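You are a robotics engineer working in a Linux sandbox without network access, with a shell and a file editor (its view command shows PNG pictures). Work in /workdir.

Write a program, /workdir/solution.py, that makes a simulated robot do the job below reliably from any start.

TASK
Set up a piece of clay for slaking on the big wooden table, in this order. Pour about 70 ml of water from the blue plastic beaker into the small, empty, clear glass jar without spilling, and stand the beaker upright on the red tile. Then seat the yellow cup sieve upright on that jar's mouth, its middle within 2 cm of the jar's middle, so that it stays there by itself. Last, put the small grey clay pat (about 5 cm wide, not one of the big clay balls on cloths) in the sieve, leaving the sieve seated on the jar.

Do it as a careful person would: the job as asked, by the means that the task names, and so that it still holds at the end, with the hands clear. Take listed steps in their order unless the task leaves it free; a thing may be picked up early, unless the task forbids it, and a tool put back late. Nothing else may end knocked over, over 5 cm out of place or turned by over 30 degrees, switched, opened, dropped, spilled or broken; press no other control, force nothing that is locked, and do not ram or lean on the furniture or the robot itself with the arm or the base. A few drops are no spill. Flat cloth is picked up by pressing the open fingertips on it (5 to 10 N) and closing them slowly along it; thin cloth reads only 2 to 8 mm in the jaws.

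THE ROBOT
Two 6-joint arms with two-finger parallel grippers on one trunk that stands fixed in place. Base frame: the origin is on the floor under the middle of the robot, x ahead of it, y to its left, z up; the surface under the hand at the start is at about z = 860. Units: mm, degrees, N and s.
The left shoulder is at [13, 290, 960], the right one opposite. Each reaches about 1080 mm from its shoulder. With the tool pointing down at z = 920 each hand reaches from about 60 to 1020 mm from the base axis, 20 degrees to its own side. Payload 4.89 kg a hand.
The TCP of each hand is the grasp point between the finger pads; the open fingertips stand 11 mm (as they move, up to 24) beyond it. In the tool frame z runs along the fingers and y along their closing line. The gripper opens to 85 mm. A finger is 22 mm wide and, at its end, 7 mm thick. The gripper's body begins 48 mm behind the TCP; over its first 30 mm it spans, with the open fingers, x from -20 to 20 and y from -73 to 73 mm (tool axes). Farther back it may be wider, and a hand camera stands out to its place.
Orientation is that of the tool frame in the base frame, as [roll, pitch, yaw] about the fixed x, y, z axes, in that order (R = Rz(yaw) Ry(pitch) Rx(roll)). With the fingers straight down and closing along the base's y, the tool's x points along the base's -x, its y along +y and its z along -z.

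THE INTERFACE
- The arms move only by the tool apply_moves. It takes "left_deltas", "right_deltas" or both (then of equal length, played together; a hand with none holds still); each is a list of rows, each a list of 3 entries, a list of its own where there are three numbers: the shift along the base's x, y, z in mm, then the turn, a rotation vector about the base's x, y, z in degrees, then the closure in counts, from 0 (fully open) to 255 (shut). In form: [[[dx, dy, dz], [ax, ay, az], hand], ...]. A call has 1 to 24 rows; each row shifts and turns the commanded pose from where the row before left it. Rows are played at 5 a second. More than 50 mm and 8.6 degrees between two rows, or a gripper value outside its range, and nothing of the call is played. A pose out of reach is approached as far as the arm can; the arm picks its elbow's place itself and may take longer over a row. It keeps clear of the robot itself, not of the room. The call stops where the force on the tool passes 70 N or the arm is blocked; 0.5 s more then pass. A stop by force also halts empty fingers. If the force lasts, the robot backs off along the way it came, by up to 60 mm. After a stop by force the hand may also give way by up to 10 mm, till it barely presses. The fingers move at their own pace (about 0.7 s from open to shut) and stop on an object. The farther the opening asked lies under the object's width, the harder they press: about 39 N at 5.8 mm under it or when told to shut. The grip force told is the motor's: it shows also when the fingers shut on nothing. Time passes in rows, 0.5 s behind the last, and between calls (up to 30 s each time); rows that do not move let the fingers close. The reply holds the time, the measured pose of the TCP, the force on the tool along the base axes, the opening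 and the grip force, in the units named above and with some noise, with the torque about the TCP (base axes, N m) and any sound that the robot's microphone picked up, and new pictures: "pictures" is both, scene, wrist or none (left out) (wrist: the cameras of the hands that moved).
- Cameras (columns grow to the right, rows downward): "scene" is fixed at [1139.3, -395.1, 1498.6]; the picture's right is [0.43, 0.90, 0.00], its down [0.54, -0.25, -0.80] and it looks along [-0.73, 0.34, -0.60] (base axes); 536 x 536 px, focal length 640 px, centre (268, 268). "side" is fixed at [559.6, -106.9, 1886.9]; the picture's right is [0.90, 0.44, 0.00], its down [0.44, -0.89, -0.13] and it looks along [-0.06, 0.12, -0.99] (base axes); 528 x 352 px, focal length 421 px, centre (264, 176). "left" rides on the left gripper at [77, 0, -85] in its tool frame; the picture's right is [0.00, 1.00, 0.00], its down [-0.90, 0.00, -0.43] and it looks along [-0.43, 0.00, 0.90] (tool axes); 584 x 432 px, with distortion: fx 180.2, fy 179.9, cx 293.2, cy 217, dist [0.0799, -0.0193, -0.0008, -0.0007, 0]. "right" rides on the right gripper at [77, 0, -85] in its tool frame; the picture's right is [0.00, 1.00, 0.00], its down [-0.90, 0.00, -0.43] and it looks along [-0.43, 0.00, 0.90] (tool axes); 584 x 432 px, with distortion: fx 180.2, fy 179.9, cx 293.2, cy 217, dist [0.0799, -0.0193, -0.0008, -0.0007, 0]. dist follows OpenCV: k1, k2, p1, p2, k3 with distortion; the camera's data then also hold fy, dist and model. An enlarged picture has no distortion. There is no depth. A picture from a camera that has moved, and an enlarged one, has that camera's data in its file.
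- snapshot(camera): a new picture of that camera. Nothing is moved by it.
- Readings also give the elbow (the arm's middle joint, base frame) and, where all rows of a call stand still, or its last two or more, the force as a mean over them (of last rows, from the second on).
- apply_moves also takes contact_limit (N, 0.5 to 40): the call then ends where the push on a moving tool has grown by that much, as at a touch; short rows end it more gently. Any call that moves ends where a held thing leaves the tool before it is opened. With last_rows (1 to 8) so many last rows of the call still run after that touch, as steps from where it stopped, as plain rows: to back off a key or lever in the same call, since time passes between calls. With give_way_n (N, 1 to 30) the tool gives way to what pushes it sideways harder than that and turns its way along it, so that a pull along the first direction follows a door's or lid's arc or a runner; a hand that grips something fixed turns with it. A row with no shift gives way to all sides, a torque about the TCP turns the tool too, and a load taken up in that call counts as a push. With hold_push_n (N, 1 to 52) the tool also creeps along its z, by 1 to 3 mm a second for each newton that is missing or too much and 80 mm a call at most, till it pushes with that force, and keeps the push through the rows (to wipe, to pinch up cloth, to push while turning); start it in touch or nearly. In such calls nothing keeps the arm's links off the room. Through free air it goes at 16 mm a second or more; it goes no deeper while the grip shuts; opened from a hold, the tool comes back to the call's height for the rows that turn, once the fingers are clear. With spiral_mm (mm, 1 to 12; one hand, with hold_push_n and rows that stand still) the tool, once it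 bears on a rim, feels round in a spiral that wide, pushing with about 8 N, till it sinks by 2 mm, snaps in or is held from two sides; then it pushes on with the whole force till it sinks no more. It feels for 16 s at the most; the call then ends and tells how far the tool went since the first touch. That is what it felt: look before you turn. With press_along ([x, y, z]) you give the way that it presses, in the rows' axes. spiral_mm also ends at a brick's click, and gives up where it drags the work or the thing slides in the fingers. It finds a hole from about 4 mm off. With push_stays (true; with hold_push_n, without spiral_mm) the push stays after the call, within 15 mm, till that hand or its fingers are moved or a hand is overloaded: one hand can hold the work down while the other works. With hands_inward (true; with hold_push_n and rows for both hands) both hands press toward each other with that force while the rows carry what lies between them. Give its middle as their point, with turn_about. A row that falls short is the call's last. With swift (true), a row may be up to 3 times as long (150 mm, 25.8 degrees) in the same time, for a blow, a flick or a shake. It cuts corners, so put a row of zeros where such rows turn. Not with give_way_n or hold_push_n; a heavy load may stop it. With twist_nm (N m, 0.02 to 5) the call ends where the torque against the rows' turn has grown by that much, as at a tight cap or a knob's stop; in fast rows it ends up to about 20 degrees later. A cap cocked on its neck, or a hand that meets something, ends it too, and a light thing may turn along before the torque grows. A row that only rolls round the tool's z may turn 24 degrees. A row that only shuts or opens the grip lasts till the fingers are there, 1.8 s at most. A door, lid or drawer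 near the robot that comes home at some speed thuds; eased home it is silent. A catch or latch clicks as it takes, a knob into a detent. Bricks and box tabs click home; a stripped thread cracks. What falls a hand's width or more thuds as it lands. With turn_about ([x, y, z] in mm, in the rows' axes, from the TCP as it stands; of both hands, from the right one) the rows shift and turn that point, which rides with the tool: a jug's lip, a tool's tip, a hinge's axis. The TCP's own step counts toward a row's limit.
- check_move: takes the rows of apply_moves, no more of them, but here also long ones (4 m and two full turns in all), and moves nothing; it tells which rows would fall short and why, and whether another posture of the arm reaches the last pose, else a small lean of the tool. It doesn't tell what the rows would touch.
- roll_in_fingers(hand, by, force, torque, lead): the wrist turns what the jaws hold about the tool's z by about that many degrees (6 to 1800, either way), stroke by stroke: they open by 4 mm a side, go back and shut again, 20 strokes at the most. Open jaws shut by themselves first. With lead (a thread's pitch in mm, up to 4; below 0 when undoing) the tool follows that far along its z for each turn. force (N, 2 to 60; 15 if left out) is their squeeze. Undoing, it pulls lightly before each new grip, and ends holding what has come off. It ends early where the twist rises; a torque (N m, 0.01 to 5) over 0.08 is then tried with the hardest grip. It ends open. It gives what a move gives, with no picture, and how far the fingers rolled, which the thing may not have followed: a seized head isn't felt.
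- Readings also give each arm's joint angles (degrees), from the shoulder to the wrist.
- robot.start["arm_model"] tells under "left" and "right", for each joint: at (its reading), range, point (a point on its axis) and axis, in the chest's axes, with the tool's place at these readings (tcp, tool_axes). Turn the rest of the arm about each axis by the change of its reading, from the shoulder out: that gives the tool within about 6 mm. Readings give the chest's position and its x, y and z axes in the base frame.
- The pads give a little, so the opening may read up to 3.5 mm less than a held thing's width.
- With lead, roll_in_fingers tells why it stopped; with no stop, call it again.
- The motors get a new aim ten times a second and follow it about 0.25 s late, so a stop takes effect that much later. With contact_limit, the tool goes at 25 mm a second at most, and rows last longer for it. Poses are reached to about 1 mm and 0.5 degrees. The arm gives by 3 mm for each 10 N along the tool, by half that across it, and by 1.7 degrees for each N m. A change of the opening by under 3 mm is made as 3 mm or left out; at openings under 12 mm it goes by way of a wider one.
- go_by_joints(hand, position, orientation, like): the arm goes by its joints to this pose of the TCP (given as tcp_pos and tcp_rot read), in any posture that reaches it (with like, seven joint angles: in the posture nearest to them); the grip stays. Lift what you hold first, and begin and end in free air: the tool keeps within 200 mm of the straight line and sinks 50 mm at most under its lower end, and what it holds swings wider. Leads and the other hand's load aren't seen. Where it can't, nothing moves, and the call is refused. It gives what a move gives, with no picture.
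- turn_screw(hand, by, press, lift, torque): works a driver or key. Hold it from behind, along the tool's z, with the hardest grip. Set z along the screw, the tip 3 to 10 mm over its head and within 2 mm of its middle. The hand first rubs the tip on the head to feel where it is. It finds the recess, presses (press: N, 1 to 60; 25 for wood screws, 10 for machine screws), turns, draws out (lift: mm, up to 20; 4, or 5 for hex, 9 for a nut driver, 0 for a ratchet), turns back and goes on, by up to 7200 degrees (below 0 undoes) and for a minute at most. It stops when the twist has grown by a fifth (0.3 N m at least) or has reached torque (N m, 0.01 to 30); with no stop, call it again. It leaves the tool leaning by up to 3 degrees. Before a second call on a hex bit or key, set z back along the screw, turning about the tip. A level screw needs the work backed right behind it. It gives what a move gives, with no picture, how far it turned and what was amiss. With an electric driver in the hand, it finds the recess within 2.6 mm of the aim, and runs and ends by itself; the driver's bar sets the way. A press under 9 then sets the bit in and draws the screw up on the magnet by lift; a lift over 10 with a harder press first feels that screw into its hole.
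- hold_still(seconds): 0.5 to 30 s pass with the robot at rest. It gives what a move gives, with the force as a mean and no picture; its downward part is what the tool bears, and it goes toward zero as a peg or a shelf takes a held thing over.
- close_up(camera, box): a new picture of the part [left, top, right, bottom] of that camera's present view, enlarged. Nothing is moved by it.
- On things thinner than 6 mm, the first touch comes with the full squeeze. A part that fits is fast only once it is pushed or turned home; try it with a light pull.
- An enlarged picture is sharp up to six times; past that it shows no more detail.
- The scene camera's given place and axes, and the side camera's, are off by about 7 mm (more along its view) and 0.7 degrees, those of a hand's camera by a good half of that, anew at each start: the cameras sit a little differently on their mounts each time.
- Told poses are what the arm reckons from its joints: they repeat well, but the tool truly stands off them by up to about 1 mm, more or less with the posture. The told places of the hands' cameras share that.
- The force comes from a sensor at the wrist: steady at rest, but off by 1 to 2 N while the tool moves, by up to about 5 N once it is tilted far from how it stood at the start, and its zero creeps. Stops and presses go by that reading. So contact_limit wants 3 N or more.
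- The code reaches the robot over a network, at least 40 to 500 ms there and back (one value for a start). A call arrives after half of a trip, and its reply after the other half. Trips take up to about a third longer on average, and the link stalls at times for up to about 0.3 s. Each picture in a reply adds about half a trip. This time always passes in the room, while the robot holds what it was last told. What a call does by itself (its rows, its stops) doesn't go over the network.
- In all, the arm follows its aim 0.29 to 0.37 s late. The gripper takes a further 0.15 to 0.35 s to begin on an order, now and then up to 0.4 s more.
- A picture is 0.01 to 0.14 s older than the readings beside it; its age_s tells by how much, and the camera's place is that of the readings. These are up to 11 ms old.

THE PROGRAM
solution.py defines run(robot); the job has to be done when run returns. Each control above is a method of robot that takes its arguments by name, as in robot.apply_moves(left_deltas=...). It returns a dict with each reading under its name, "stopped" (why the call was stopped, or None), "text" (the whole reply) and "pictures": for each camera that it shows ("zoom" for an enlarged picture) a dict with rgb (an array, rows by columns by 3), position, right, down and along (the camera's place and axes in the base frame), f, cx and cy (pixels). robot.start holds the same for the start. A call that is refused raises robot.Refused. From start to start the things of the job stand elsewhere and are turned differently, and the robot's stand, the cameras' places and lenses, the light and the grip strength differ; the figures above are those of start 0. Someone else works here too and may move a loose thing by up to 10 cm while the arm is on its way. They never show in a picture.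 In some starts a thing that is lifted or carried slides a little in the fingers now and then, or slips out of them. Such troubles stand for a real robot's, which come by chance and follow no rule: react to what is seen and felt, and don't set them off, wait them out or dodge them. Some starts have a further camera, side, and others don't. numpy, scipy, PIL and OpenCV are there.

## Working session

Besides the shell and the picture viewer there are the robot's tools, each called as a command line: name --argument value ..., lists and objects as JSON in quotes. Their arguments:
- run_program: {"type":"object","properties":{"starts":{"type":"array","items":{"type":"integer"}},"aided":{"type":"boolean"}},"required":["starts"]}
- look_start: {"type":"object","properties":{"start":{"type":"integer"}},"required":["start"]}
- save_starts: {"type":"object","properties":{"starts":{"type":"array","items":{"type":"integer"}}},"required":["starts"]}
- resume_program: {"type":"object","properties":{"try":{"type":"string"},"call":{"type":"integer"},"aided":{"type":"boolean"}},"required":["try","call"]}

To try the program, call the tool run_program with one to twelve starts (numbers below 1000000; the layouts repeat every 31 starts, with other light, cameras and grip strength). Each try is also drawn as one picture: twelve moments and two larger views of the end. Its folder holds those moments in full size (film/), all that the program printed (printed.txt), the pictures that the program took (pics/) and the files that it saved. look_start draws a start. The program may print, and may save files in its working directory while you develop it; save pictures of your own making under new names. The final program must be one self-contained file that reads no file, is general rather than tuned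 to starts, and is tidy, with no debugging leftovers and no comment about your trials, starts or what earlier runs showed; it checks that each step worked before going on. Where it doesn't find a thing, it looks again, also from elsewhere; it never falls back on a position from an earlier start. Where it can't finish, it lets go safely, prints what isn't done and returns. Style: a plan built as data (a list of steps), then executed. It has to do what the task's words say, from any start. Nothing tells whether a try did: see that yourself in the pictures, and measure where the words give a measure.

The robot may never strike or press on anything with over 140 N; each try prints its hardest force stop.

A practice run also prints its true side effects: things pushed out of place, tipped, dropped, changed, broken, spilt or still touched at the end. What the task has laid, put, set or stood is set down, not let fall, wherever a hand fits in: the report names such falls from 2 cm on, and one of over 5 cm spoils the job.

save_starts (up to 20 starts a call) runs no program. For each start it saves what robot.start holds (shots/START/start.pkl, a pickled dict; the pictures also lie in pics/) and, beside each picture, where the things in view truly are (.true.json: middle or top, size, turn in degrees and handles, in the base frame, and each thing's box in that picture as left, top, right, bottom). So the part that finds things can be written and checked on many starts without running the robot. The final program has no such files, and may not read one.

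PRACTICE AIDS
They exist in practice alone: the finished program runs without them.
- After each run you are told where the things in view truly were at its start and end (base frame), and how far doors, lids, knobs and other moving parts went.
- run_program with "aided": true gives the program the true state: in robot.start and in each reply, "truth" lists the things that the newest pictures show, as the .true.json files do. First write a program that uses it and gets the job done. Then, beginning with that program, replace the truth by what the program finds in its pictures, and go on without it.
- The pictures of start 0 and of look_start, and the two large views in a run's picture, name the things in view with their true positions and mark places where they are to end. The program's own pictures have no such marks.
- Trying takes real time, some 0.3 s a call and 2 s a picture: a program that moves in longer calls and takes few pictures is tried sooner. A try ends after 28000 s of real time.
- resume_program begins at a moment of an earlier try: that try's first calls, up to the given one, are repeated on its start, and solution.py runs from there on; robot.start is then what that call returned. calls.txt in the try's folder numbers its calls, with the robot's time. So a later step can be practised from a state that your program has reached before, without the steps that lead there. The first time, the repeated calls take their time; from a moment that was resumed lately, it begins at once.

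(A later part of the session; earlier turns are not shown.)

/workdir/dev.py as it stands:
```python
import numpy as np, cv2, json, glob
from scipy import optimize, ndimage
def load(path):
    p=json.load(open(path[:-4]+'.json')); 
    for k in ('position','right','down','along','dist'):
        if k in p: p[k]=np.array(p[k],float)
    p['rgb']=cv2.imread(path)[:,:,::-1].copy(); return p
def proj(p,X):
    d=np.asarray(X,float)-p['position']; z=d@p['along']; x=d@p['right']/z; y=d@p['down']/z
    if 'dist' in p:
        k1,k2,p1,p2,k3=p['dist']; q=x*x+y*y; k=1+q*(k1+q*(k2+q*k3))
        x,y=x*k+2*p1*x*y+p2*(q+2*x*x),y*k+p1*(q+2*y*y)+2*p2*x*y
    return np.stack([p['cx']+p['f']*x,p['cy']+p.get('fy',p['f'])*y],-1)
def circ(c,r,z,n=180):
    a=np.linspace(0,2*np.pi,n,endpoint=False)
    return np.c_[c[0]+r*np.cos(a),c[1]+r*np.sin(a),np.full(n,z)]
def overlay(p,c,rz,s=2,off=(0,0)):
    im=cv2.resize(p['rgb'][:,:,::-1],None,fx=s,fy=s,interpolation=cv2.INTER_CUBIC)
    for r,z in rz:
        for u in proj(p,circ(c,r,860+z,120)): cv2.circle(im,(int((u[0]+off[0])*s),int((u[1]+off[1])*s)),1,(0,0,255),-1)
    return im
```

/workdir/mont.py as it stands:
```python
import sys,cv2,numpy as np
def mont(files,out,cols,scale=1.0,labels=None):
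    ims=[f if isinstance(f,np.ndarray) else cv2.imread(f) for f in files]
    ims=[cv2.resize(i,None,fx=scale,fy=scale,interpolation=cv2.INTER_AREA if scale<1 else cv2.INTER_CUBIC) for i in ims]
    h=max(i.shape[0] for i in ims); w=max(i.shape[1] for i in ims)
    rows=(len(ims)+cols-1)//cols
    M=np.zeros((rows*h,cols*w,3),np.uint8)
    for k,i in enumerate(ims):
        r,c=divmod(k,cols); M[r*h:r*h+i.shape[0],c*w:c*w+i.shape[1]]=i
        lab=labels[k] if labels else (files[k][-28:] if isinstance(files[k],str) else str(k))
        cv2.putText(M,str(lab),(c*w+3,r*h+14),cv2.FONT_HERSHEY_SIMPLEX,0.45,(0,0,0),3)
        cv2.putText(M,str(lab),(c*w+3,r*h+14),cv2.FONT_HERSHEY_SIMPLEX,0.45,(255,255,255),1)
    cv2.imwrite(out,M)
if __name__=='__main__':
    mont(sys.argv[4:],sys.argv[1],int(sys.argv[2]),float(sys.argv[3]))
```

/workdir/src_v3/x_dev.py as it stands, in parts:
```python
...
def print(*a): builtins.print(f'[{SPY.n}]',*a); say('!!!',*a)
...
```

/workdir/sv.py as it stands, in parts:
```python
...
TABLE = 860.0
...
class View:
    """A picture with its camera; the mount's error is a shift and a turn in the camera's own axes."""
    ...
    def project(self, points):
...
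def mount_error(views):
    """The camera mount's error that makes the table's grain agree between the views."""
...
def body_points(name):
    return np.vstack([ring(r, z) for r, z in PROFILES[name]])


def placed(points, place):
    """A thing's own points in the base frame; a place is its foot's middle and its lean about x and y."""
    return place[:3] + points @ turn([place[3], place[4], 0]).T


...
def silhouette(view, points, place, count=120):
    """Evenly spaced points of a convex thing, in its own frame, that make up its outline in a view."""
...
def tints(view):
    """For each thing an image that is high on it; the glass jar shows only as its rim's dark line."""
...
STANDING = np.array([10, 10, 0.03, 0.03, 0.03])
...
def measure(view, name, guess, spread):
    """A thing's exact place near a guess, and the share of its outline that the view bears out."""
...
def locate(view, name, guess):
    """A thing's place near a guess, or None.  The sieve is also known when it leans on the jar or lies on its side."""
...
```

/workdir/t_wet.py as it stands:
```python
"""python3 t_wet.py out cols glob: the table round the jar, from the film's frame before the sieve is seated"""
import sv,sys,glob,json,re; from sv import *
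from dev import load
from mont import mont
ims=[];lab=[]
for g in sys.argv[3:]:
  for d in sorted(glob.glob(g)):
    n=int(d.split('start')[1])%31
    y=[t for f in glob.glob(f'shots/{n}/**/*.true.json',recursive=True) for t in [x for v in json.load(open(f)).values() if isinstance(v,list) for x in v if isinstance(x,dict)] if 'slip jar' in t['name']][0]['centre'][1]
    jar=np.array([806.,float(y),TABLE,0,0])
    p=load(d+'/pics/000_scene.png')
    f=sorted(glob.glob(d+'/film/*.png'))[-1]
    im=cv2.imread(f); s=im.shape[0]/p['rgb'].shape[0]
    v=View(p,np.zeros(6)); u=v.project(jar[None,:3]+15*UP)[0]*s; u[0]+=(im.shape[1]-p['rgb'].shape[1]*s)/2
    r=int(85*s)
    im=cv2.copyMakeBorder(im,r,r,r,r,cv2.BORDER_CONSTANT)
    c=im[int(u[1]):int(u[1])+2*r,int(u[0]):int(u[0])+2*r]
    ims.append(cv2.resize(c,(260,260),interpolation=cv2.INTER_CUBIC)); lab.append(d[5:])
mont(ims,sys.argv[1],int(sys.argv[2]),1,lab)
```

```bash
cd /workdir && sed -n 620,1217p solution.py
```

```text
        return reached, upper, fore, wrists, carried(HAND_BALLS), carried(FINGER_BALLS), carried(self.load)

    def clearance(self, path, near=()):
        """The least gap along a path, very negative if it is out of reach; the gripper may come close to `near`."""
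        reached, upper, fore, wrists, gripper, fingers, load = self.balls(path)
        if not reached:
            return -1000.0
        body, front = np.hstack([wrists, gripper]), np.hstack([wrists, gripper, fingers, load])
        other = np.hstack([*self.other.balls(self.other.pose[None])[1:], COLUMN[None]])
        return min(self.room.gaps(np.hstack([fore, wrists])).min(),
                   self.room.gaps(gripper, near).min(),
                   self.room.gaps(np.hstack([fingers, load]), near).min() + 10,
                   np.min(body[..., 2] - body[..., 3]) - TABLE,
                   np.min(fingers[..., 2] - fingers[..., 3]) - TABLE + 20,
                   np.min(load[..., 0], initial=math.inf) - Room.CORNER[0] + 25,
                   gaps_between(front, upper).min() - 10,
                   gaps_between(np.hstack([upper, fore, front]), other).min() - 20)

    def way_to(self, goal):
        """The lowest roomy path that swings round the arm's base, or None.  A load goes round things, not over."""
        start, loaded = self.pose, len(self.load) > 0
        level = line(start, goal)
        ends = level[[0, -1], :2] - self.arm.base[:2]
        span = np.linspace(*np.linalg.norm(ends, axis=1), len(level))
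        angle = np.linspace(*np.arctan2(ends[:, 1], ends[:, 0]), len(level))
        arc = self.arm.base[:2] + span[:, None] * np.c_[np.cos(angle), np.sin(angle)]
        bow = np.outer(1 - np.linspace(-1, 1, len(level)) ** 2, unit((ends[1] - ends[0])[::-1] * [1, -1] + 1e-9))
        heights = np.full(len(level), self.carry_height(start)) if loaded else level[:, 2].copy()
        high = max(start[2], goal[2]) - heights.min()
        rises = [rise for rise in sorted({0, 25, 50, 80, 115, 150, high}) if not (loaded and 0 < rise < high)]
        detours = sorted(range(-210, 211, 35), key=abs) if loaded else [0]
        at_start = self.clearance(start[None])
        roomy = min(24 if loaded else 33, at_start - 5, self.clearance(goal[None]) - 5)
        best, best_gap = None, min(5, at_start - 2) - 3
        for rise, detour in itertools.product(rises, detours):
            level[:, :3] = np.c_[arc + detour * bow, np.maximum(heights, heights.min() + rise)]
            path = line(start, *level, goal)
            gap = self.clearance(path)
            if gap > min(best_gap + 3, max(roomy, 5)):
                best, best_gap = path, gap
                if gap > roomy:
                    break
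        return best

    def travel(self, goal):
        path = self.way_to(goal)
        if path is None:
            raise NoWay(f"the {self.name} arm has no free way")
        self.follow(path, self.CARRYING if len(self.load) else self.BRISK)

    def choose(self, options, near=()):
        """Of (cost, path, label) options, the roomiest and handiest whose start the hand can get to."""
        heading = self.pose[3]
        rated = [(self.clearance(path, near), cost + abs(path[0, 3] - heading) / 40, path, label)
                 for cost, path, label in options]
        for gap, _, path, label in sorted(rated, key=lambda option: option[1] - min(option[0], 35))[:20]:
            if gap > 3 and self.way_to(path[0]) is not None:
                return path, label
        raise NoWay(f"the {self.name} arm has no room for the move")

    def rows(self, path, pace):
        """Calls of at most 24 rows along a path, each easing in and out."""
        turns = Rotation.from_matrix(tool_axes(path))
        steps = np.maximum(np.linalg.norm(np.diff(path[:, :3], axis=0), axis=1) / pace[0],
                           np.degrees((turns[1:] * turns[:-1].inv()).magnitude()) / pace[1])
        clock = np.r_[0, np.cumsum(steps + 1e-9)]
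        calls = math.ceil(clock[-1] / 21)
        count = math.ceil(clock[-1] / calls) + 2
        speed = np.minimum(np.minimum(np.arange(count), np.arange(count)[::-1]) + 1, 3)
        if speed.max() / speed.sum() * clock[-1] / calls > 1:
            speed = np.ones(count)
        for k in range(calls):
            times = (k + np.r_[0, np.cumsum(speed)] / speed.sum()) * clock[-1] / calls
            poses = np.array([np.interp(times, clock, column) for column in path.T]).T
            turns = Rotation.from_matrix(tool_axes(poses))
            yield [[shift.tolist(), rotation.tolist(), self.closure] for shift, rotation in
                   zip(np.diff(poses[:, :3], axis=0), (turns[1:] * turns[:-1].inv()).as_rotvec(degrees=True))]

    def still(self, count):
        return [[[0, 0, 0], [0, 0, 0], self.closure]] * count

    def play(self, rows, **options):
        self.reply = self.robot.apply_moves(**{f"{self.name}_deltas": rows}, pictures="none", **options)
        return self.reply["stopped"]

    def perform(self, calls, goal):
        for rows in calls:
            stopped = self.play(rows)
            if stopped:
                raise Setback(stopped)
        if np.linalg.norm(self.frame[0] - goal[:3]) > 8:
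            raise Setback(f"the {self.name} hand fell short of its aim")

    def follow(self, path, pace):
        self.perform(self.rows(path, pace), path[-1])

    def stroke(self, path, pace, dwell, return_pace):
        """Follow a path, dwell for some rows and come back, in one call so that no delay adds to the dwell."""
        rows = [*itertools.chain(*self.rows(path, pace)), *self.still(dwell),
                *itertools.chain(*self.rows(path[::-1], return_pace))]
        self.perform([rows[k:k + 24] for k in range(0, len(rows), 24)], path[0])

    def move(self, goal, pace):
        self.follow(line(self.pose, goal), pace)

    def feel(self, goal, pace, force):
        """Go straight toward a pose until something pushes back; returns the way that is left."""
        for rows in self.rows(line(self.pose, goal), pace):
            if self.play(rows, contact_limit=force):
                break
        return np.linalg.norm(self.frame[0] - goal[:3])

    def back_off(self):
        """Draw the empty hand back along its fingers, as far as it reaches."""
        for distance in (100, 70, 40):
            path = line(self.pose, backed(self.pose, distance))
            if self.balls(path)[0]:
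                self.follow(path, self.SLOW)
                return

    def grip(self, gap):
        """Drive the fingers toward an opening and return the one they come to."""
        self.closure = int(np.clip(round(255 * (1 - gap / 85.0)), 0, 255))
        self.play(self.still(3))
        return self.gap

    def rest(self, seconds):
        self.reply = self.robot.hold_still(seconds=seconds)

    def look(self):
        self.rest(0.5)
        return View(self.robot.snapshot(camera=self.name)["pictures"][self.name], self.mount)

    def zoom(self, view, points):
        """An enlarged picture of the part of the present view that holds the points."""
        size = np.array(view.rgb.shape[1::-1], float)
        pixels = np.clip(view.project(points).reshape(-1, 2), 0, size)
        half = size * np.clip(np.max(np.ptp(pixels, axis=0) / size), 1 / 6, 1) / 2
        middle = np.clip((pixels.min(axis=0) + pixels.max(axis=0)) / 2, half, size - half)
        box = [int(round(edge)) for edge in (*(middle - half), *(middle + half))]
        return View(self.robot.close_up(camera=self.name, box=box)["pictures"]["zoom"], self.mount)


# -------------------------------------------------------------------------------------------- the job

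# Poses of the right hand as (x, y, z, heading, pitch); the left hand uses their mirror images.
PARKING = (468, -610, 1230, 160, 0)
SWEEP = ((470, -470, 1230, 180, 0), (290, -30, 1200, 180, 0), (600, -130, 1180, 270, 0),
         (700, -100, 1150, 180, 15), (600, 20, 1150, 90, 0))
HEADINGS = range(0, 360, 15)

# ways: (cost, the point of the thing aimed at, how far the TCP stays behind it, roll, pitch)
# opening: on the way in; widths: what the jaws read on the thing; release: by how much they open to let go
# sag: how far the thing can slide down in the fingers; tips: by how much it may be tipped when it is put down
Grip = namedtuple("Grip", "ways opening widths release sag tips")
GRIPS = {
    "beaker": Grip([(0, (-8, 0, 64), 0, 0, -50)], 85, (66, 82), 20, 20, (0,)),
    "sieve": Grip([(0, (0, side * 43, 41), 0, -side * 13.2, 0) for side in (1, -1)], 36, (1.2, 9), 26, 30, (0,)),
    "pat": Grip([(abs(pitch) / 3, (0, 0, 14), 15, 0, pitch) for pitch in (10, -10, 22, -22)],
                80, (42, 60), 5, 20, (0, 12, -12)),
}
# The height of a thing's foot over the foot of what bears it.
SEATS = {"tile": 9.0, "jar": 58.0, "sieve": 4.0}
# Open fingers wedge in the sieve's cone unless they let go of the pat this far over the mesh.
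PAT_CLEARANCE = 26.0
# A pour is stopped with the water this high over the lip, and accepted this far short of the dose.
POUR_HEAD = 6.3
DOSE_SLACK = 8.0
# A thing that has slid this far in the fingers is set down and gripped anew.
SLIDE_LIMIT = 9.0


class Job:
    def __init__(self, robot):
        self.room = Room()
        self.places = self.room.places
        self.hand, self.idle = Hand(robot, "right", self.room), Hand(robot, "left", self.room)
        self.hand.other, self.idle.other = self.idle, self.hand
        for hand in (self.hand, self.idle):
            self.room.carve(View(robot.start["pictures"][hand.name], hand.mount))
        self.room.settle()
        self.view = None
        self.astray = set()  # things that may no longer be where they were last seen
        self.held = self.hold = self.first_hold = self.first_gap = None
        self.water = self.water_at_first = None

    # Looking

    def sweep(self):
        """Park the idle arm, look over the whole table and calibrate the working hand's camera on its grain."""
        def go(hand, x, y, z, heading, pitch):
            hand.travel(hand.arm.pose([x, y * hand.arm.side, z], heading * hand.arm.side, 0, pitch))

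        go(self.idle, *PARKING)
        views = []
        for station in SWEEP:
            go(self.hand, *station)
            views.append(self.hand.look())
        self.hand.mount, matches = mount_error(views)
        if matches < 100:
            raise Setback("the table's grain does not show")
        for view in views:
            self.room.carve(view)
        self.room.settle()
        return views

    def survey(self):
        views = self.sweep()
        for name in PROFILES:
            self.search(name, views)
        self.room.settle()

    def search(self, name, views):
        """Try the likeliest places on the whole table."""
        if not any(self.inspect(name, guess) for guess in candidates(views, name, np.array([560, 0, TABLE]), 460)):
            raise Setback(f"the {name} is not to be seen")

    def find(self, name):
        """Find a thing anew: where it was, on the table around there, or anywhere."""
        place = self.places[name]
        if self.inspect(name, place) or place[2] > TABLE + 2 and self.inspect(name, np.r_[place[:2], TABLE, 0, 0]):
            return
        self.put_aside()
        self.search(name, self.sweep())
        raise Setback(f"the {name} had gone from its place")

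    def vantages(self, name, guess):
        """Options for looking at a thing from above it or, so that a load stays low, from beside it."""
        hand, top = self.hand, guess[:3] + HEIGHT[name] * UP
        if not self.held:
            return [(pitch / 3 + abs(side) / 10, hand.arm.pose_of(top - axes @ aim, axes)[None], heading)
                    for heading in HEADINGS for pitch in (0, 15, 30) for side in (0, 80, -80)
                    for axes, aim in [(tool_axes([0, 0, 0, heading, 0, pitch]), (35, side, 220 - abs(side) / 2))]]
        here = np.r_[hand.pose[:4], self.upright_lean()]
        low = hand.carry_height(here)
        poses = np.array([[*(top + reach * bearing(side))[:2], low + rise, heading, *here[4:]]
                          for side in range(0, 360, 30) for reach in range(100, 250, 30)
                          for rise in (0, 30, 60, 90) for heading in HEADINGS])
        hidden = 1 - hand.shown(poses, placed(body_points(name)[::6], guess))
        costs = 100 * hidden + (poses[:, 2] - low) / 3 + np.linalg.norm(poses[:, :2] - here[:2], axis=1) / 20
        options = []
        for k in np.argsort(costs)[:500]:
            if hidden[k] < 0.25:
                pose = hand.arm.pose(poses[k, :3], *poses[k, 3:])
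                headroom = [np.r_[pose[:2], low + rise, pose[3:]] for rise in (0, 115)]
                options.append((costs[k], line(pose, *headroom), pose[3]))
        return options

    def inspect(self, name, guess):
        """Look for a thing near a guess from close by, from up to three sides."""
        options = self.vantages(name, guess)
        for attempt in range(3):
            try:
                path, used = self.hand.choose(options)
            except NoWay:
                if attempt:
                    break
                raise
            self.hand.travel(path[0])
            if self.held:
                self.check_hold()
            if self.spot(name, guess):
                return True
            options = [option for option in options if bearing(option[2]) @ bearing(used) < 0.7]
        return False

    def spot(self, name, guess):
        """Whether the camera shows the thing at or near a guess from where it is; if so, its place is noted."""
        def shows_at(rough):
            self.view = self.close_up(view, name, rough)
            place = locate(self.view, name, rough)
            # The slanting view past a load is the less exact, so it only overrules a place that is clearly wrong.
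            if place is not None and not (self.held and np.linalg.norm(place - self.places[name]) < 6):
                self.places[name] = place
                self.astray.discard(name)
            return place is not None

        view = self.hand.look()
        return shows_at(guess) or any(map(shows_at, candidates([view], name, guess[:3], 140)))

    def close_up(self, view, name, place):
        margin = 14 if self.held == name else 25
        return self.hand.zoom(view, placed(np.vstack([ring(r + margin, z) for r, z in PROFILES[name]]), place))

    def check_place(self, name):
        """Make sure that what shows of a thing beside the held one is where it was last seen."""
        place = self.places[name]
        shown = self.hand.shown(self.hand.pose[None], placed(ring(RADIUS[name], HEIGHT[name]), place))[0]
        if shown > 0.25:
            seen, share = measure(self.close_up(self.hand.look(), name, place), name, place, STANDING)
            if share < 0.45 * shown or np.linalg.norm(seen - place) > 8:
                raise Setback(f"the {name} has moved")
            if share > 0.4:
                self.places[name] = seen

    # Holding

    def held_place(self):
        position, axes = self.hand.frame
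        return np.r_[position + axes @ self.hold[0], swing(UP, axes @ self.hold[1])[:2]]

    def note_hold(self, place):
        """Remember how the held thing sits in the tool, and cover it with balls for the path planning."""
        position, axes = self.hand.frame
        self.hold = (place[:3] - position) @ axes, turn([*place[3:5], 0])[:, 2] @ axes
        radii, heights = np.transpose(PROFILES[self.held])
        shell = np.vstack([ring(np.interp(z, heights, radii) - 4, z, 12) for z in np.linspace(6, heights[-1] - 6, 4)])
        self.hand.load = np.c_[(placed(shell, place) - position) @ axes, np.full(len(shell), 8.0)]

    def drop_hold(self, foot):
        self.places[self.held] = np.r_[foot, 0, 0]
        self.held, self.hand.load = None, np.zeros((0, 4))

    def check_hold(self):
        """Measure how the thing sits in the fingers by now, and make sure that it is still held well."""
        hand, name = self.hand, self.held
        view, place = hand.look(), self.held_place()
        if not GRIPS[name].widths[0] < hand.gap < GRIPS[name].widths[1]:
            self.drop_hold(np.r_[place[:2], TABLE])
            self.astray.add(name)
            raise Setback(f"the {name} is not in the fingers")
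        if name == "beaker":
            place, share, water = gauge(self.close_up(view, name, place), place)
            self.water = water or self.water
        elif name == "sieve":
            view = self.close_up(view, name, place)
            fits = [measure(view, name, shifted(place, -slide * UP), LOOSE) for slide in (0, GRIPS[name].sag / 2)]
            place, share = max(fits, key=lambda fit: fit[1])
        else:
            share = float(hand.gap > self.first_gap - 3)
        if share > 0.5:
            self.note_hold(place)
        if share <= 0.5 or np.linalg.norm(self.hold[0] - self.first_hold[0]) > SLIDE_LIMIT:
            raise Setback(f"the {name} has slid in the fingers")

    def upright_lean(self):
        """The tool's roll and pitch at which the held thing is upright."""
        position, axes = self.hand.frame
        return self.hand.arm.pose_of(position, turn(swing(axes @ self.hold[1], UP)) @ axes)[4:]

    # Picking up and putting down

    def take(self, name):
        """Pick a thing up, looking at it anew on the way in, and hold it upright."""
        if self.held == name:
            self.check_hold()
            return
        if name in self.astray:
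            self.find(name)
        hand, grip = self.hand, GRIPS[name]

        def grasp(heading, way):
            _, point, behind, roll, pitch = way
            place = self.places[name]
            axes = turn([*place[3:], 0]) @ tool_axes([0, 0, 0, heading, roll, pitch])
            return backed(hand.arm.pose_of(placed(turn(heading * UP) @ point, place), axes), behind)

        def lift(heading, way):
            raised = shifted(grasp(heading, way), CARRY * UP)
            return raised, hand.arm.pose(raised[:3], heading, *way[3:])

        def approach(*choice):
            return line(backed(grasp(*choice), 100), grasp(*choice), *lift(*choice))

        def close_in():
            paths = {(heading, way): approach(heading, way) for way in grip.ways for heading in HEADINGS}
            options = [(choice[1][0] - path[-1, 2], path, choice) for choice, path in paths.items()]
            path, choice = hand.choose(options, [name])
            hand.travel(path[0])
            hand.grip(grip.opening)
            for distance in (45, 30):
                expected = self.places[name]
                seen = self.spot(name, expected)
                if not seen or np.linalg.norm(self.places[name] - expected) > 12:
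                    hand.move(path[0], hand.SLOW)
                    self.find(name)
                    return None
                hand.move(backed(grasp(*choice), distance), hand.SLOW)
            if hand.feel(grasp(*choice), hand.SLOW, 10) > 4:
                raise Setback(f"the fingers met something on the way to the {name}")
            return lift(*choice)

        way_up = next(filter(None, (close_in() for _ in range(4))), None)
        if way_up is None:
            raise Setback(f"the {name} does not stay where it was seen")
        self.held, self.first_gap = name, hand.grip(0)
        self.note_hold(self.places.pop(name))
        self.first_hold = self.hold
        hand.follow(line(hand.pose, *way_up), hand.SLOW)
        self.check_hold()

    def set_down(self, base=None, spot=None):
        """Lower the held thing until it stands on a base or on a spot of the table, let go and draw back."""
        hand, name, grip = self.hand, self.held, GRIPS[self.held]
        drop = PAT_CLEARANCE if base == "sieve" else 0
        hover = HEIGHT[base] - SEATS[base] - drop + grip.sag + 3 if base else CARRY

        def foot():
            return self.places[base][:3] + SEATS[base] * UP if base else spot

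        def seated(heading, tip, lean):
            axes = tool_axes([0, 0, 0, heading, lean[0], lean[1] + tip])
            middle = self.hold[0] + self.hold[1] * HEIGHT[name] / 2
            return hand.arm.pose_of(foot() + (drop + HEIGHT[name] / 2) * UP - axes @ middle, axes)

        def descent(heading, tip, lean):
            pose = seated(heading, tip, lean)
            return line(shifted(pose, hover * UP), pose, backed(pose, 70))

        lean = self.upright_lean()
        path, choice = hand.choose([(abs(tip) / 2, descent(heading, tip, lean), (heading, tip))
                                    for tip in grip.tips for heading in HEADINGS],
                                   [base, "jar"] if base == "sieve" else [base])
        hand.travel(path[0])
        if base:
            self.check_hold()
            self.check_place(base)
        goal = seated(*choice, self.upright_lean())
        hand.move(shifted(goal, hover * UP), hand.SLOW)
        if base == "sieve":
            off = hand.feel(goal, hand.GENTLE, 4)
        else:
            off = hand.feel(shifted(goal, 5 * UP), hand.GENTLE, 4)
            off = off + 5 if off > 2 else hand.feel(shifted(goal, -6 * UP), hand.CREEP, 3) - 6
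        if base and not -5 < off < 15:
            hand.move(path[0], hand.SLOW)
            raise Setback(f"the {name} does not come to rest where it should")
        opening = min(hand.gap + grip.release, 85)
        for _ in range(3):
            if hand.grip(opening) > opening - 1.5:
                break
            hand.grip(0)
            hand.move(shifted(hand.pose, 4 * UP), hand.GENTLE)
        self.drop_hold(foot())
        hand.back_off()

    def put_aside(self):
        """Set what is held down on the nearest free spot of the table."""
        if not self.held:
            return
        hand, place = self.hand, self.held_place()
        if lean_of(place) > 15:
            hand.move(np.r_[hand.pose[:3] + 35 * UP, hand.pose[3], self.upright_lean()], hand.SLOW)
        spots = level_grid(place, 240, 20, TABLE).reshape(-1, 3)
        gaps = self.room.gaps(np.c_[spots + 10 * UP, np.full(len(spots), RADIUS[self.held])])
        cramped = np.maximum(45 - gaps, 0) + np.maximum(270 - spots[:, 0], 0)
        costs = np.linalg.norm(spots - place[:3], axis=1) + 5 * cramped
        self.set_down(spot=spots[costs.argmin()])

    def rests_on(self, name, base):
        """Whether a fresh look shows the one thing seated on the other."""
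        seat = self.places[base] + np.r_[SEATS[base] * UP, 0, 0]
        if self.held or np.linalg.norm((self.places[name] - seat)[:2]) > RADIUS[base] + 25:
            return False
        if name == "pat":
            return self.inspect(base, self.places[base]) and holds_pat(self.view, self.places[base])
        if not self.inspect(name, seat):
            return False
        if name == "beaker":
            seat, share = measure_tile(self.view, self.places[base])
            if share < 0.15:
                return False
        return np.linalg.norm((self.places[name] - seat)[:2]) < 10 and lean_of(self.places[name]) < 6

    def stack(self, name, base):
        """Set one thing on another, unless it is there, and see that it stays."""
        if self.rests_on(name, base):
            return
        self.take(name)
        self.find(base)
        self.set_down(base)
        if not self.rests_on(name, base):
            self.astray.add(name)
            raise Setback(f"the {name} does not rest on the {base}")

    # Pouring

    def pouring_path(self, heading, skew, first, last, step=2.0):
        """Poses that tilt the beaker from beside the jar, its lip going low over the jar's middle.

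        skew turns the way it tips against the hand's heading.
        """
        upright = tool_axes([0, 0, 0, heading, *self.upright_lean()])
        toward = bearing(heading + skew)
        lip = self.hold[0] + (HEIGHT["beaker"] * UP + LIP_RADIUS * toward) @ upright
        poses = []
        for tilt in np.linspace(first, last, math.ceil(abs(last - first) / step) + 1):
            wall_clears = HEIGHT["jar"] + 8 + max(40.5 / math.tan(math.radians(max(tilt - 3, 1))), 0)
            aim = np.interp(tilt, (0, 38), (-70, 4)) * toward + min(HEIGHT["beaker"] + CARRY, wall_clears) * UP
            axes = turn(np.cross(UP, toward) * tilt) @ upright
            poses.append(self.hand.arm.pose_of(self.places["jar"][:3] + aim - axes @ lip, axes))
        return np.array(poses)

    def tip_out(self, keep):
        """Pour into the jar until the beaker keeps only so much.

        The flow is started and cut off in one brisk stroke, as a trickle would run down the beaker's outside.
        """
        hand = self.hand
        self.find("jar")
        brink, last = tilt_for(self.water, 0) - 8, tilt_for(keep, POUR_HEAD)
        ready = min(brink - 4, 36)
        path, choice = hand.choose([(abs(skew) / 2, self.pouring_path(heading, skew, 0, last + 3, 12), (heading, skew))
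                                    for skew in (0, 25, -25, 50, -50) for heading in range(0, 360, 10)], ["jar"])

        def tilt(start, end):
            return line(hand.pose, *self.pouring_path(*choice, start, end))

        hand.travel(path[0])
        self.check_hold()
        self.check_place("jar")
        hand.follow(tilt(0, ready), hand.TIPPING)
        self.check_place("jar")
        self.check_hold()
        hand.follow(tilt(ready, brink), hand.TIPPING)
        hand.stroke(tilt(brink, last), hand.POURING, 2, hand.TIPPING)
        self.water = keep
        hand.follow(tilt(brink, 0), hand.TIPPING)
        hand.rest(1.0)
        self.check_hold()

    def pour(self):
        """Pour, gauge by the beaker's level what has gone, and top up if that is too little."""
        self.take("beaker")
        if self.water is None:
            raise Setback("the water line in the beaker does not show")
        self.water_at_first = self.water_at_first or self.water
        keep = self.water_at_first - DOSE
        for extra in (0, 0, 3):
            if self.water > keep + DOSE_SLACK:
                self.tip_out(keep - extra)
        if self.water > keep + DOSE_SLACK:
            raise Setback("too little water has gone into the jar")
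        print(f"About {self.water_at_first - self.water:.0f} ml have gone into the jar.")

    # Recovering

    def recover(self, swap):
        """Set down what is held and bring the hand clear; change hands if this one cannot reach."""
        hand = self.hand
        hand.rest(1.0)
        if self.held:
            with contextlib.suppress(Setback):
                self.check_hold()
        if self.held:
            self.put_aside()
        elif hand.pose[2] < TABLE + 180:
            if hand.gap > 1:
                hand.grip(min(hand.gap + 20, 85))
            hand.back_off()
        if swap:
            self.hand, self.idle = self.idle, self.hand
            self.sweep()

    def let_go(self):
        """Lower whatever is still held straight down until it bears, open the fingers and draw back."""
        if self.held:
            hand = self.hand
            hand.feel(shifted(hand.pose, (TABLE - 5 - self.held_place()[2]) * UP), hand.GENTLE, 4)
            hand.grip(min(hand.gap + GRIPS[self.held].release, 85))
            hand.back_off()


Step = namedtuple("Step", "aim action things")
PLAN = [
    Step("find the things on the table", Job.survey, ()),
    Step("pour 70 ml into the jar", Job.pour, ()),
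    Step("stand the beaker on the tile", Job.stack, ("beaker", "tile")),
    Step("seat the sieve on the jar", Job.stack, ("sieve", "jar")),
    Step("put the pat in the sieve", Job.stack, ("pat", "sieve")),
    Step("see that the sieve still sits on the jar", Job.stack, ("sieve", "jar")),
    Step("see that the beaker still stands on the tile", Job.stack, ("beaker", "tile")),
]
ATTEMPTS = 8


def carry_out(job, step, failures):
    """Try a step until it has checked out; returns whether it did."""
    for _ in range(ATTEMPTS):
        try:
            step.action(job, *step.things)
            return True
        except failures as setback:
            print(f"Could not yet {step.aim}: {setback}")
            with contextlib.suppress(*failures):
                job.recover(swap=isinstance(setback, NoWay))
    return False


def run(robot):
    job, failures = Job(robot), (Setback, robot.Refused, ValueError)
    for index, step in enumerate(PLAN):
        if not carry_out(job, step, failures):
            with contextlib.suppress(*failures):
                job.let_go()
            print("Not done:", "; ".join(left.aim for left in PLAN[index:]))
            return
    print("All steps are done.")
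```

```bash
cd /workdir && python3 mont.py /tmp/end27.png 4 0.6 $(for d in runs/027_*; do ls $d/film/*.png | tail -1; done) && python3 t_wet.py /tmp/wet27.png 4 'runs/027*' && for d in runs/027_*; do echo "== $d"; cat $d/printed.txt; done
```

```text
== runs/027_start124
About 71 ml have gone into the jar.
Could not yet put the pat in the sieve: stopped in row 5 (right hand): the held thing left the tool; the commanded pose is now the measured one
All steps are done.
== runs/027_start125
About 69 ml have gone into the jar.
Could not yet stand the beaker on the tile: the beaker has slid in the fingers
Could not yet stand the beaker on the tile: the beaker has slid in the fingers
Could not yet put the pat in the sieve: stopped in row 9 (right hand): the held thing left the tool; the commanded pose is now the measured one
All steps are done.
== runs/027_start126
About 72 ml have gone into the jar.
All steps are done.
== runs/027_start127
About 70 ml have gone into the jar.
All steps are done.
== runs/027_start128
About 66 ml have gone into the jar.
All steps are done.
== runs/027_start129
About 71 ml have gone into the jar.
Could not yet put the pat in the sieve: stopped in row 13 (right hand): the held thing left the tool; the commanded pose is now the measured one
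Could not yet put the pat in the sieve: the pat had gone from its place
All steps are done.
== runs/027_start130
About 69 ml have gone into the jar.
All steps are done.
== runs/027_start131
About 67 ml have gone into the jar.
Could not yet seat the sieve on the jar: the sieve does not stay where it was seen
Could not yet seat the sieve on the jar: the sieve does not stay where it was seen
Could not yet seat the sieve on the jar: the sieve does not come to rest where it should
All steps are done.
== runs/027_start132
About 69 ml have gone into the jar.
All steps are done.
== runs/027_start135
About 70 ml have gone into the jar.
All steps are done.
== runs/027_start137
About 70 ml have gone into the jar.
All steps are done.
== runs/027_start139
About 70 ml have gone into the jar.
All steps are done.
```

View /tmp/end27.png

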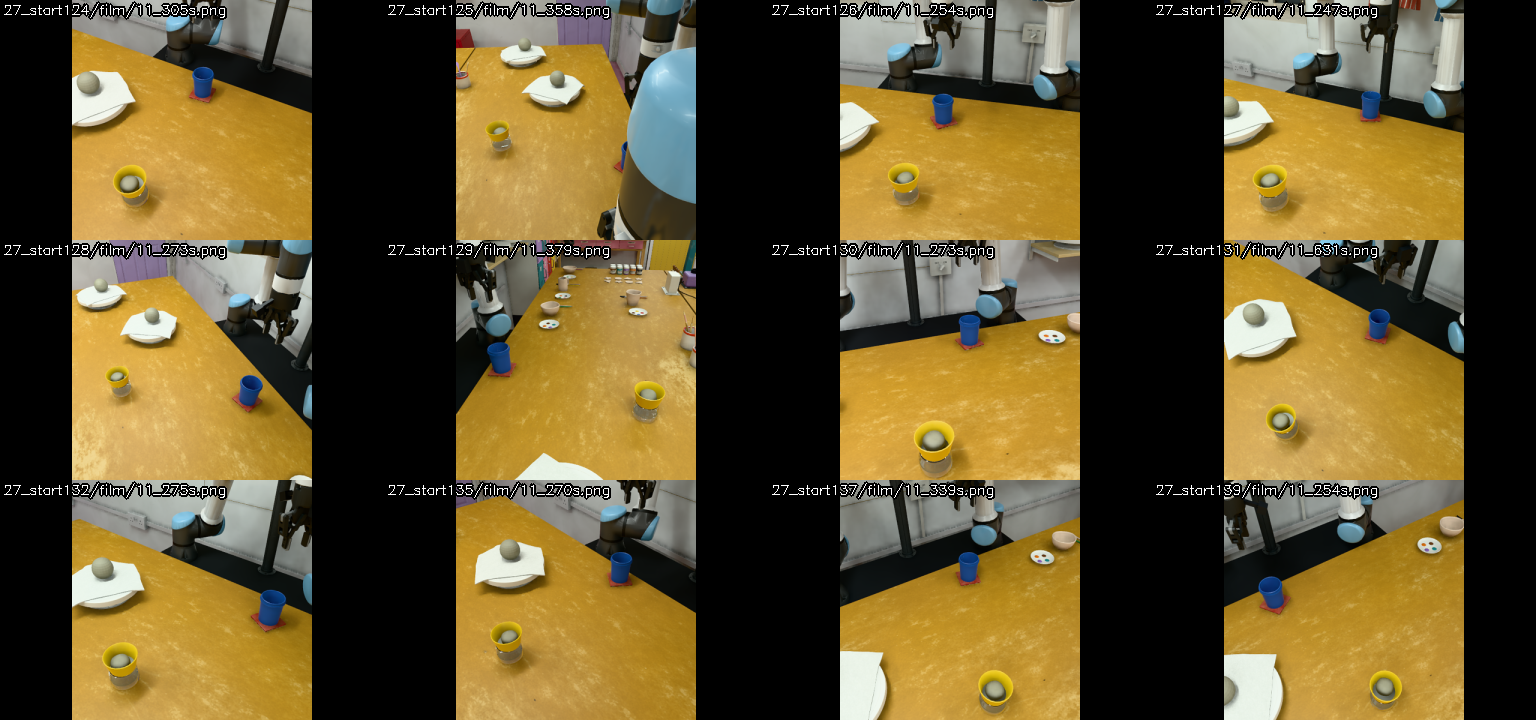

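View /tmp/wet27.png

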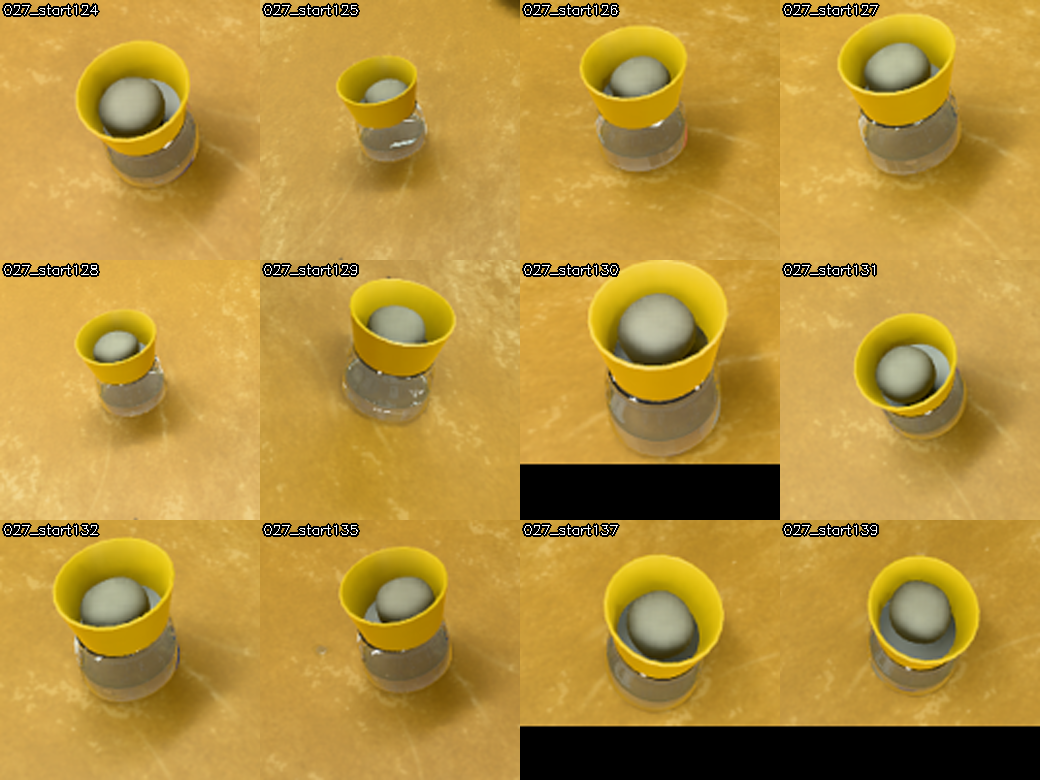

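```bash
cd /workdir && cat dev.py | head -40; cat sv.py | head -20; cat build.sh; sed -n 120,200p runs/027_start131/calls.txt | cut -c1-170; ls runs/027_start131/pics | grep png | tr '\n' ' '
```

```text
import numpy as np, cv2, json, glob
from scipy import optimize, ndimage
def load(path):
    p=json.load(open(path[:-4]+'.json')); 
    for k in ('position','right','down','along','dist'):
        if k in p: p[k]=np.array(p[k],float)
    p['rgb']=cv2.imread(path)[:,:,::-1].copy(); return p
def proj(p,X):
    d=np.asarray(X,float)-p['position']; z=d@p['along']; x=d@p['right']/z; y=d@p['down']/z
    if 'dist' in p:
        k1,k2,p1,p2,k3=p['dist']; q=x*x+y*y; k=1+q*(k1+q*(k2+q*k3))
        x,y=x*k+2*p1*x*y+p2*(q+2*x*x),y*k+p1*(q+2*y*y)+2*p2*x*y
    return np.stack([p['cx']+p['f']*x,p['cy']+p.get('fy',p['f'])*y],-1)
def circ(c,r,z,n=180):
    a=np.linspace(0,2*np.pi,n,endpoint=False)
    return np.c_[c[0]+r*np.cos(a),c[1]+r*np.sin(a),np.full(n,z)]
def overlay(p,c,rz,s=2,off=(0,0)):
    im=cv2.resize(p['rgb'][:,:,::-1],None,fx=s,fy=s,interpolation=cv2.INTER_CUBIC)
    for r,z in rz:
        for u in proj(p,circ(c,r,860+z,120)): cv2.circle(im,(int((u[0]+off[0])*s),int((u[1]+off[1])*s)),1,(0,0,255),-1)
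    return im
"""Set up clay for slaking: pour 70 ml into the jar, seat the sieve on it, put the clay pat in the sieve.

Units are mm, degrees and ml.  A tool pose is the 6-vector (x, y, z, heading, roll, pitch): the heading is
the bearing of the hand camera's side of the tool, roll and pitch lean the tool away from straight down.
"""
import contextlib
import itertools
import math
from collections import namedtuple

import cv2
import numpy as np
from scipy import ndimage, optimize
from scipy.spatial.transform import Rotation

TABLE = 860.0
UP = np.array([0.0, 0.0, 1.0])
DOSE = 70.0

# Outlines of the round things, as (radius, height) rings from the foot up.
cd /workdir; cat src/a_head.py src/b_view.py src/b2_fit.py src/b3_find.py src/c_arm.py src/d_room.py src/e_hand.py src/f_job.py > sv.py
cat sv.py "$@" > solution.py; python3 -m py_compile solution.py
120 172.1 s apply_moves
121 173.2 s hold_still
122 173.3 s snapshot
123 173.4 s close_up
124 175.1 s close_up
125 179.1 s apply_moves
126 181.7 s apply_moves
127 182.8 s hold_still
128 182.9 s snapshot
129 183.1 s close_up
130 183.7 s close_up
131 184.1 s close_up
132 184.3 s close_up
133 187.4 s apply_moves
134 188.5 s hold_still
135 188.6 s snapshot
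136 188.7 s close_up
137 189.4 s close_up
138 189.8 s close_up
139 190.0 s close_up
140 193.0 s apply_moves
141 194.1 s hold_still
142 194.2 s snapshot
143 194.4 s close_up
144 194.8 s close_up
145 195.3 s close_up
146 195.5 s close_up
147 197.6 s apply_moves
148 198.7 s hold_still
149 198.8 s snapshot
150 199.0 s close_up
151 200.6 s close_up
152 203.0 s apply_moves
153 204.3 s apply_moves
154 205.4 s hold_still
155 205.5 s snapshot
156 205.7 s close_up
157 208.2 s apply_moves
158 209.3 s hold_still
159 209.4 s snapshot
160 209.6 s close_up
161 211.3 s close_up
162 213.0 s close_up
163 213.6 s close_up
164 218.3 s apply_moves
165 221.0 s apply_moves
166 222.1 s hold_still
167 222.2 s snapshot
168 222.3 s close_up
169 224.8 s apply_moves
170 226.2 s apply_moves
171 227.3 s hold_still
172 227.4 s snapshot
173 227.6 s close_up
174 230.1 s apply_moves
175 231.3 s hold_still
176 231.4 s snapshot
177 231.6 s close_up
178 234.1 s close_up
179 235.9 s close_up
180 237.0 s close_up
181 242.0 s apply_moves
182 244.9 s apply_moves
183 246.0 s hold_still
184 246.1 s snapshot
185 246.3 s close_up
186 248.6 s apply_moves
187 250.0 s apply_moves
188 251.1 s hold_still
189 251.2 s snapshot
190 251.4 s close_up
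191 253.9 s apply_moves
192 255.0 s hold_still
193 255.1 s snapshot
194 255.2 s close_up
195 257.6 s close_up
196 259.3 s close_up
197 260.1 s close_up
198 264.0 s apply_moves
199 266.6 s apply_moves
200 267.8 s hold_still
000_left.png 000_right.png 000_scene.png 000_side.png 005_right.png 009_right.png 012_right.png 016_right.png 020_right.png 024_right.png 025_zoom.png 029_right.png 030_zoom.png 034_right.png 035_zoom.png 039_right.png 040_zoom.png 044_right.png 045_zoom.png 050_right.png 051_zoom.png 054_right.png 056_zoom.png 063_right.png 064_zoom.png 070_right.png 071_zoom.png 073_right.png 074_zoom.png 075_zoom.png 081_right.png 082_zoom.png 084_right.png 085_zoom.png 089_right.png 090_zoom.png 092_right.png 093_zoom.png 097_right.png 098_zoom.png 100_right.png 101_zoom.png 108_right.png 109_zoom.png 112_right.png 113_zoom.png 118_right.png 119_zoom.png 121_right.png 122_zoom.png 126_right.png 127_zoom.png 137_right.png 138_zoom.png 142_right.png 143_zoom.png 147_right.png 148_zoom.png 149_zoom.png 154_right.png 155_zoom.png 156_zoom.png 157_zoom.png 158_zoom.png 161_right.png 162_zoom.png 163_zoom.png 164_zoom.png 165_zoom.png 169_right.png 170_zoom.png 171_zoom.png 172_zoom.png 173_zoom.png 176_right.png 177_zoom.png 178_zoom.png 183_right.png 184_zoom.png 187_right.png 188_zoom.png 189_zoom.png 190_zoom.png 191_zoom.png 196_right.png 197_zoom.png 201_right.png 202_zoom.png 206_right.png 207_zoom.png 208_zoom.png 209_zoom.png 210_zoom.png 215_right.png 216_zoom.png 220_right.png 221_zoom.png 224_right.png 225_zoom.png 226_zoom.png 227_zoom.png 229_zoom.png 233_right.png 234_zoom.png 240_right.png 241_zoom.png 244_right.png 245_zoom.png 246_zoom.png 247_zoom.png 248_zoom.png 253_right.png 254_zoom.png 258_right.png 259_zoom.png 262_right.png 263_zoom.png 264_zoom.png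 265_zoom.png 266_zoom.png 271_right.png 272_zoom.png 276_right.png 277_zoom.png 281_right.png 282_zoom.png 283_zoom.png 284_zoom.png 285_zoom.png 289_right.png 290_zoom.png 295_right.png 296_zoom.png 299_right.png 300_zoom.png 301_zoom.png 302_zoom.png 303_zoom.png 308_right.png 309_zoom.png 314_right.png 315_zoom.png 318_right.png 319_zoom.png 320_zoom.png 321_zoom.png 322_zoom.png 327_right.png 328_zoom.png 332_right.png 333_zoom.png 336_right.png 337_zoom.png 338_zoom.png 339_zoom.png 340_zoom.png 345_right.png 346_zoom.png 350_right.png 351_zoom.png 354_right.png 355_zoom.png 356_zoom.png 363_right.png 364_zoom.png 367_right.png 368_zoom.png 370_right.png 371_zoom.png 372_zoom.png 375_right.png 376_zoom.png 378_right.png 379_zoom.png 380_zoom.png 384_right.png 385_zoom.png 387_right.png 388_zoom.png 391_right.png 392_zoom.png 394_right.png 395_zoom.png 402_right.png 403_zoom.png 415_right.png 416_zoom.png 420_right.png 421_zoom.png 427_right.png 428_zoom.png 431_right.png 432_zoom.png 434_right.png 435_zoom.png 436_zoom.png 439_right.png 441_zoom.png 443_right.png 444_zoom.png 445_zoom.png 450_right.png 451_zoom.png 453_right.png 454_zoom.png 459_right.png 460_zoom.png 462_right.png 463_zoom.png 471_right.png 472_zoom.png 476_right.png 477_zoom.png 481_right.png 482_zoom.png 488_right.png 491_right.png 493_right.png 494_zoom.png 497_right.png 499_right.png 500_zoom.png 508_right.png 509_zoom.png 512_right.png 513_zoom.png 516_right.png 517_zoom.png 
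```

```bash
cd /workdir && cat > t_131.py <<'EOF'
import sv,sys,glob; from sv import *
from dev import load
from mont import mont
d='runs/027_start131/pics/'
views=[View(load(d+f'{n:03d}_right.png'),np.zeros(6)) for n in (5,9,12,16,20)]
mount,m=mount_error(views); print(mount.round(2),m)
np.save('/tmp/m131.npy',mount)
g=np.array([450,200,TABLE,0,0.])
ims=[];lab=[]
for n in (138,143,148,149,155,162,177,178,184,188,189,202,207,221,225,351,355,356):
    v=View(load(d+f'{n:03d}_zoom.png'),mount)
    p,s=measure(v,'sieve',g,STANDING); l=locate(v,'sieve',g)
    print(n,v.position.round(0),p.round(1),round(s,2),None if l is None else l.round(1))
    t=tints(v)['sieve']
    im=v.rgb[:,:,::-1].copy()
    for u in v.project(placed(silhouette(v,body_points('sieve'),p),p)): cv2.circle(im,(int(u[0]),int(u[1])),1,(0,0,255),-1)
    ims.append(im); lab.append(f'{n} {s:.2f}')
    if n in (143,148,188,355):
        ims.append(cv2.cvtColor(np.clip(t*120,0,255).astype(np.uint8),cv2.COLOR_GRAY2BGR)); lab.append('tint')
mont(ims[:12],'/tmp/a.png',4,0.65,lab[:12])
EOF
python3 t_131.py
```

```text
[ 2.3   2.35 -0.43 -0.05  0.1  -0.09] 1050
138 [ 246.   28. 1275.] [450. 200. 860.   0.   0.] 0.0 None
143 [ 338.  191. 1082.] [448.1 198.2 860.   -0.    0. ] 0.62 [448.1 198.2 860.   -0.    0. ]
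148 [ 346.  200. 1030.] [448.8 199.2 860.   -0.    0. ] 0.49 None
149 [ 346.  200. 1030.] [448.7 199.2 860.   -0.    0. ] 0.49 [ 4.836e+02  1.994e+02  8.864e+02 -3.000e-01 -7.770e+01]
155 [ 456.  229. 1238.] [450.2 197.5 860.    0.   -0. ] 0.98 [450.2 197.5 860.    0.   -0. ]
162 [ 445.  191. 1239.] [449.2 197.8 860.   -0.    0. ] 0.85 [449.2 197.8 860.   -0.    0. ]
177 [ 471.  161. 1212.] [450.1 197.8 860.   -0.   -0. ] 0.98 [450.1 197.8 860.   -0.   -0. ]
178 [ 471.  161. 1212.] [450.1 197.8 860.   -0.   -0. ] 1.0 [450.1 197.8 860.   -0.   -0. ]
184 [ 346.  148. 1081.] [448.8 197.4 860.   -0.    0. ] 0.68 [448.8 197.4 860.   -0.    0. ]
188 [ 358.  145. 1028.] [448.7 197.3 860.   -0.    0. ] 0.55 None
189 [ 358.  145. 1028.] [448.7 197.4 860.   -0.    0. ] 0.57 None
202 [ 345.  148. 1082.] [448.7 197.5 860.   -0.    0. ] 0.66 [448.7 197.5 860.   -0.    0. ]
207 [ 358.  145. 1028.] [448.7 197.6 860.   -0.    0. ] 0.55 None
221 [ 346.  148. 1082.] [448.9 197.6 860.   -0.    0. ] 0.6 [448.9 197.6 860.   -0.    0. ]
225 [ 357.  144. 1028.] [449.  197.2 860.   -0.    0. ] 0.53 None
351 [ 346.  148. 1082.] [448.7 197.5 860.   -0.    0. ] 0.63 [448.7 197.5 860.   -0.    0. ]
355 [ 357.  145. 1027.] [448.6 197.4 860.   -0.    0. ] 0.55 None
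356 [ 357.  145. 1027.] [448.6 197.5 860.   -0.    0. ] 0.6 [448.6 197.5 860.   -0.    0. ]
```

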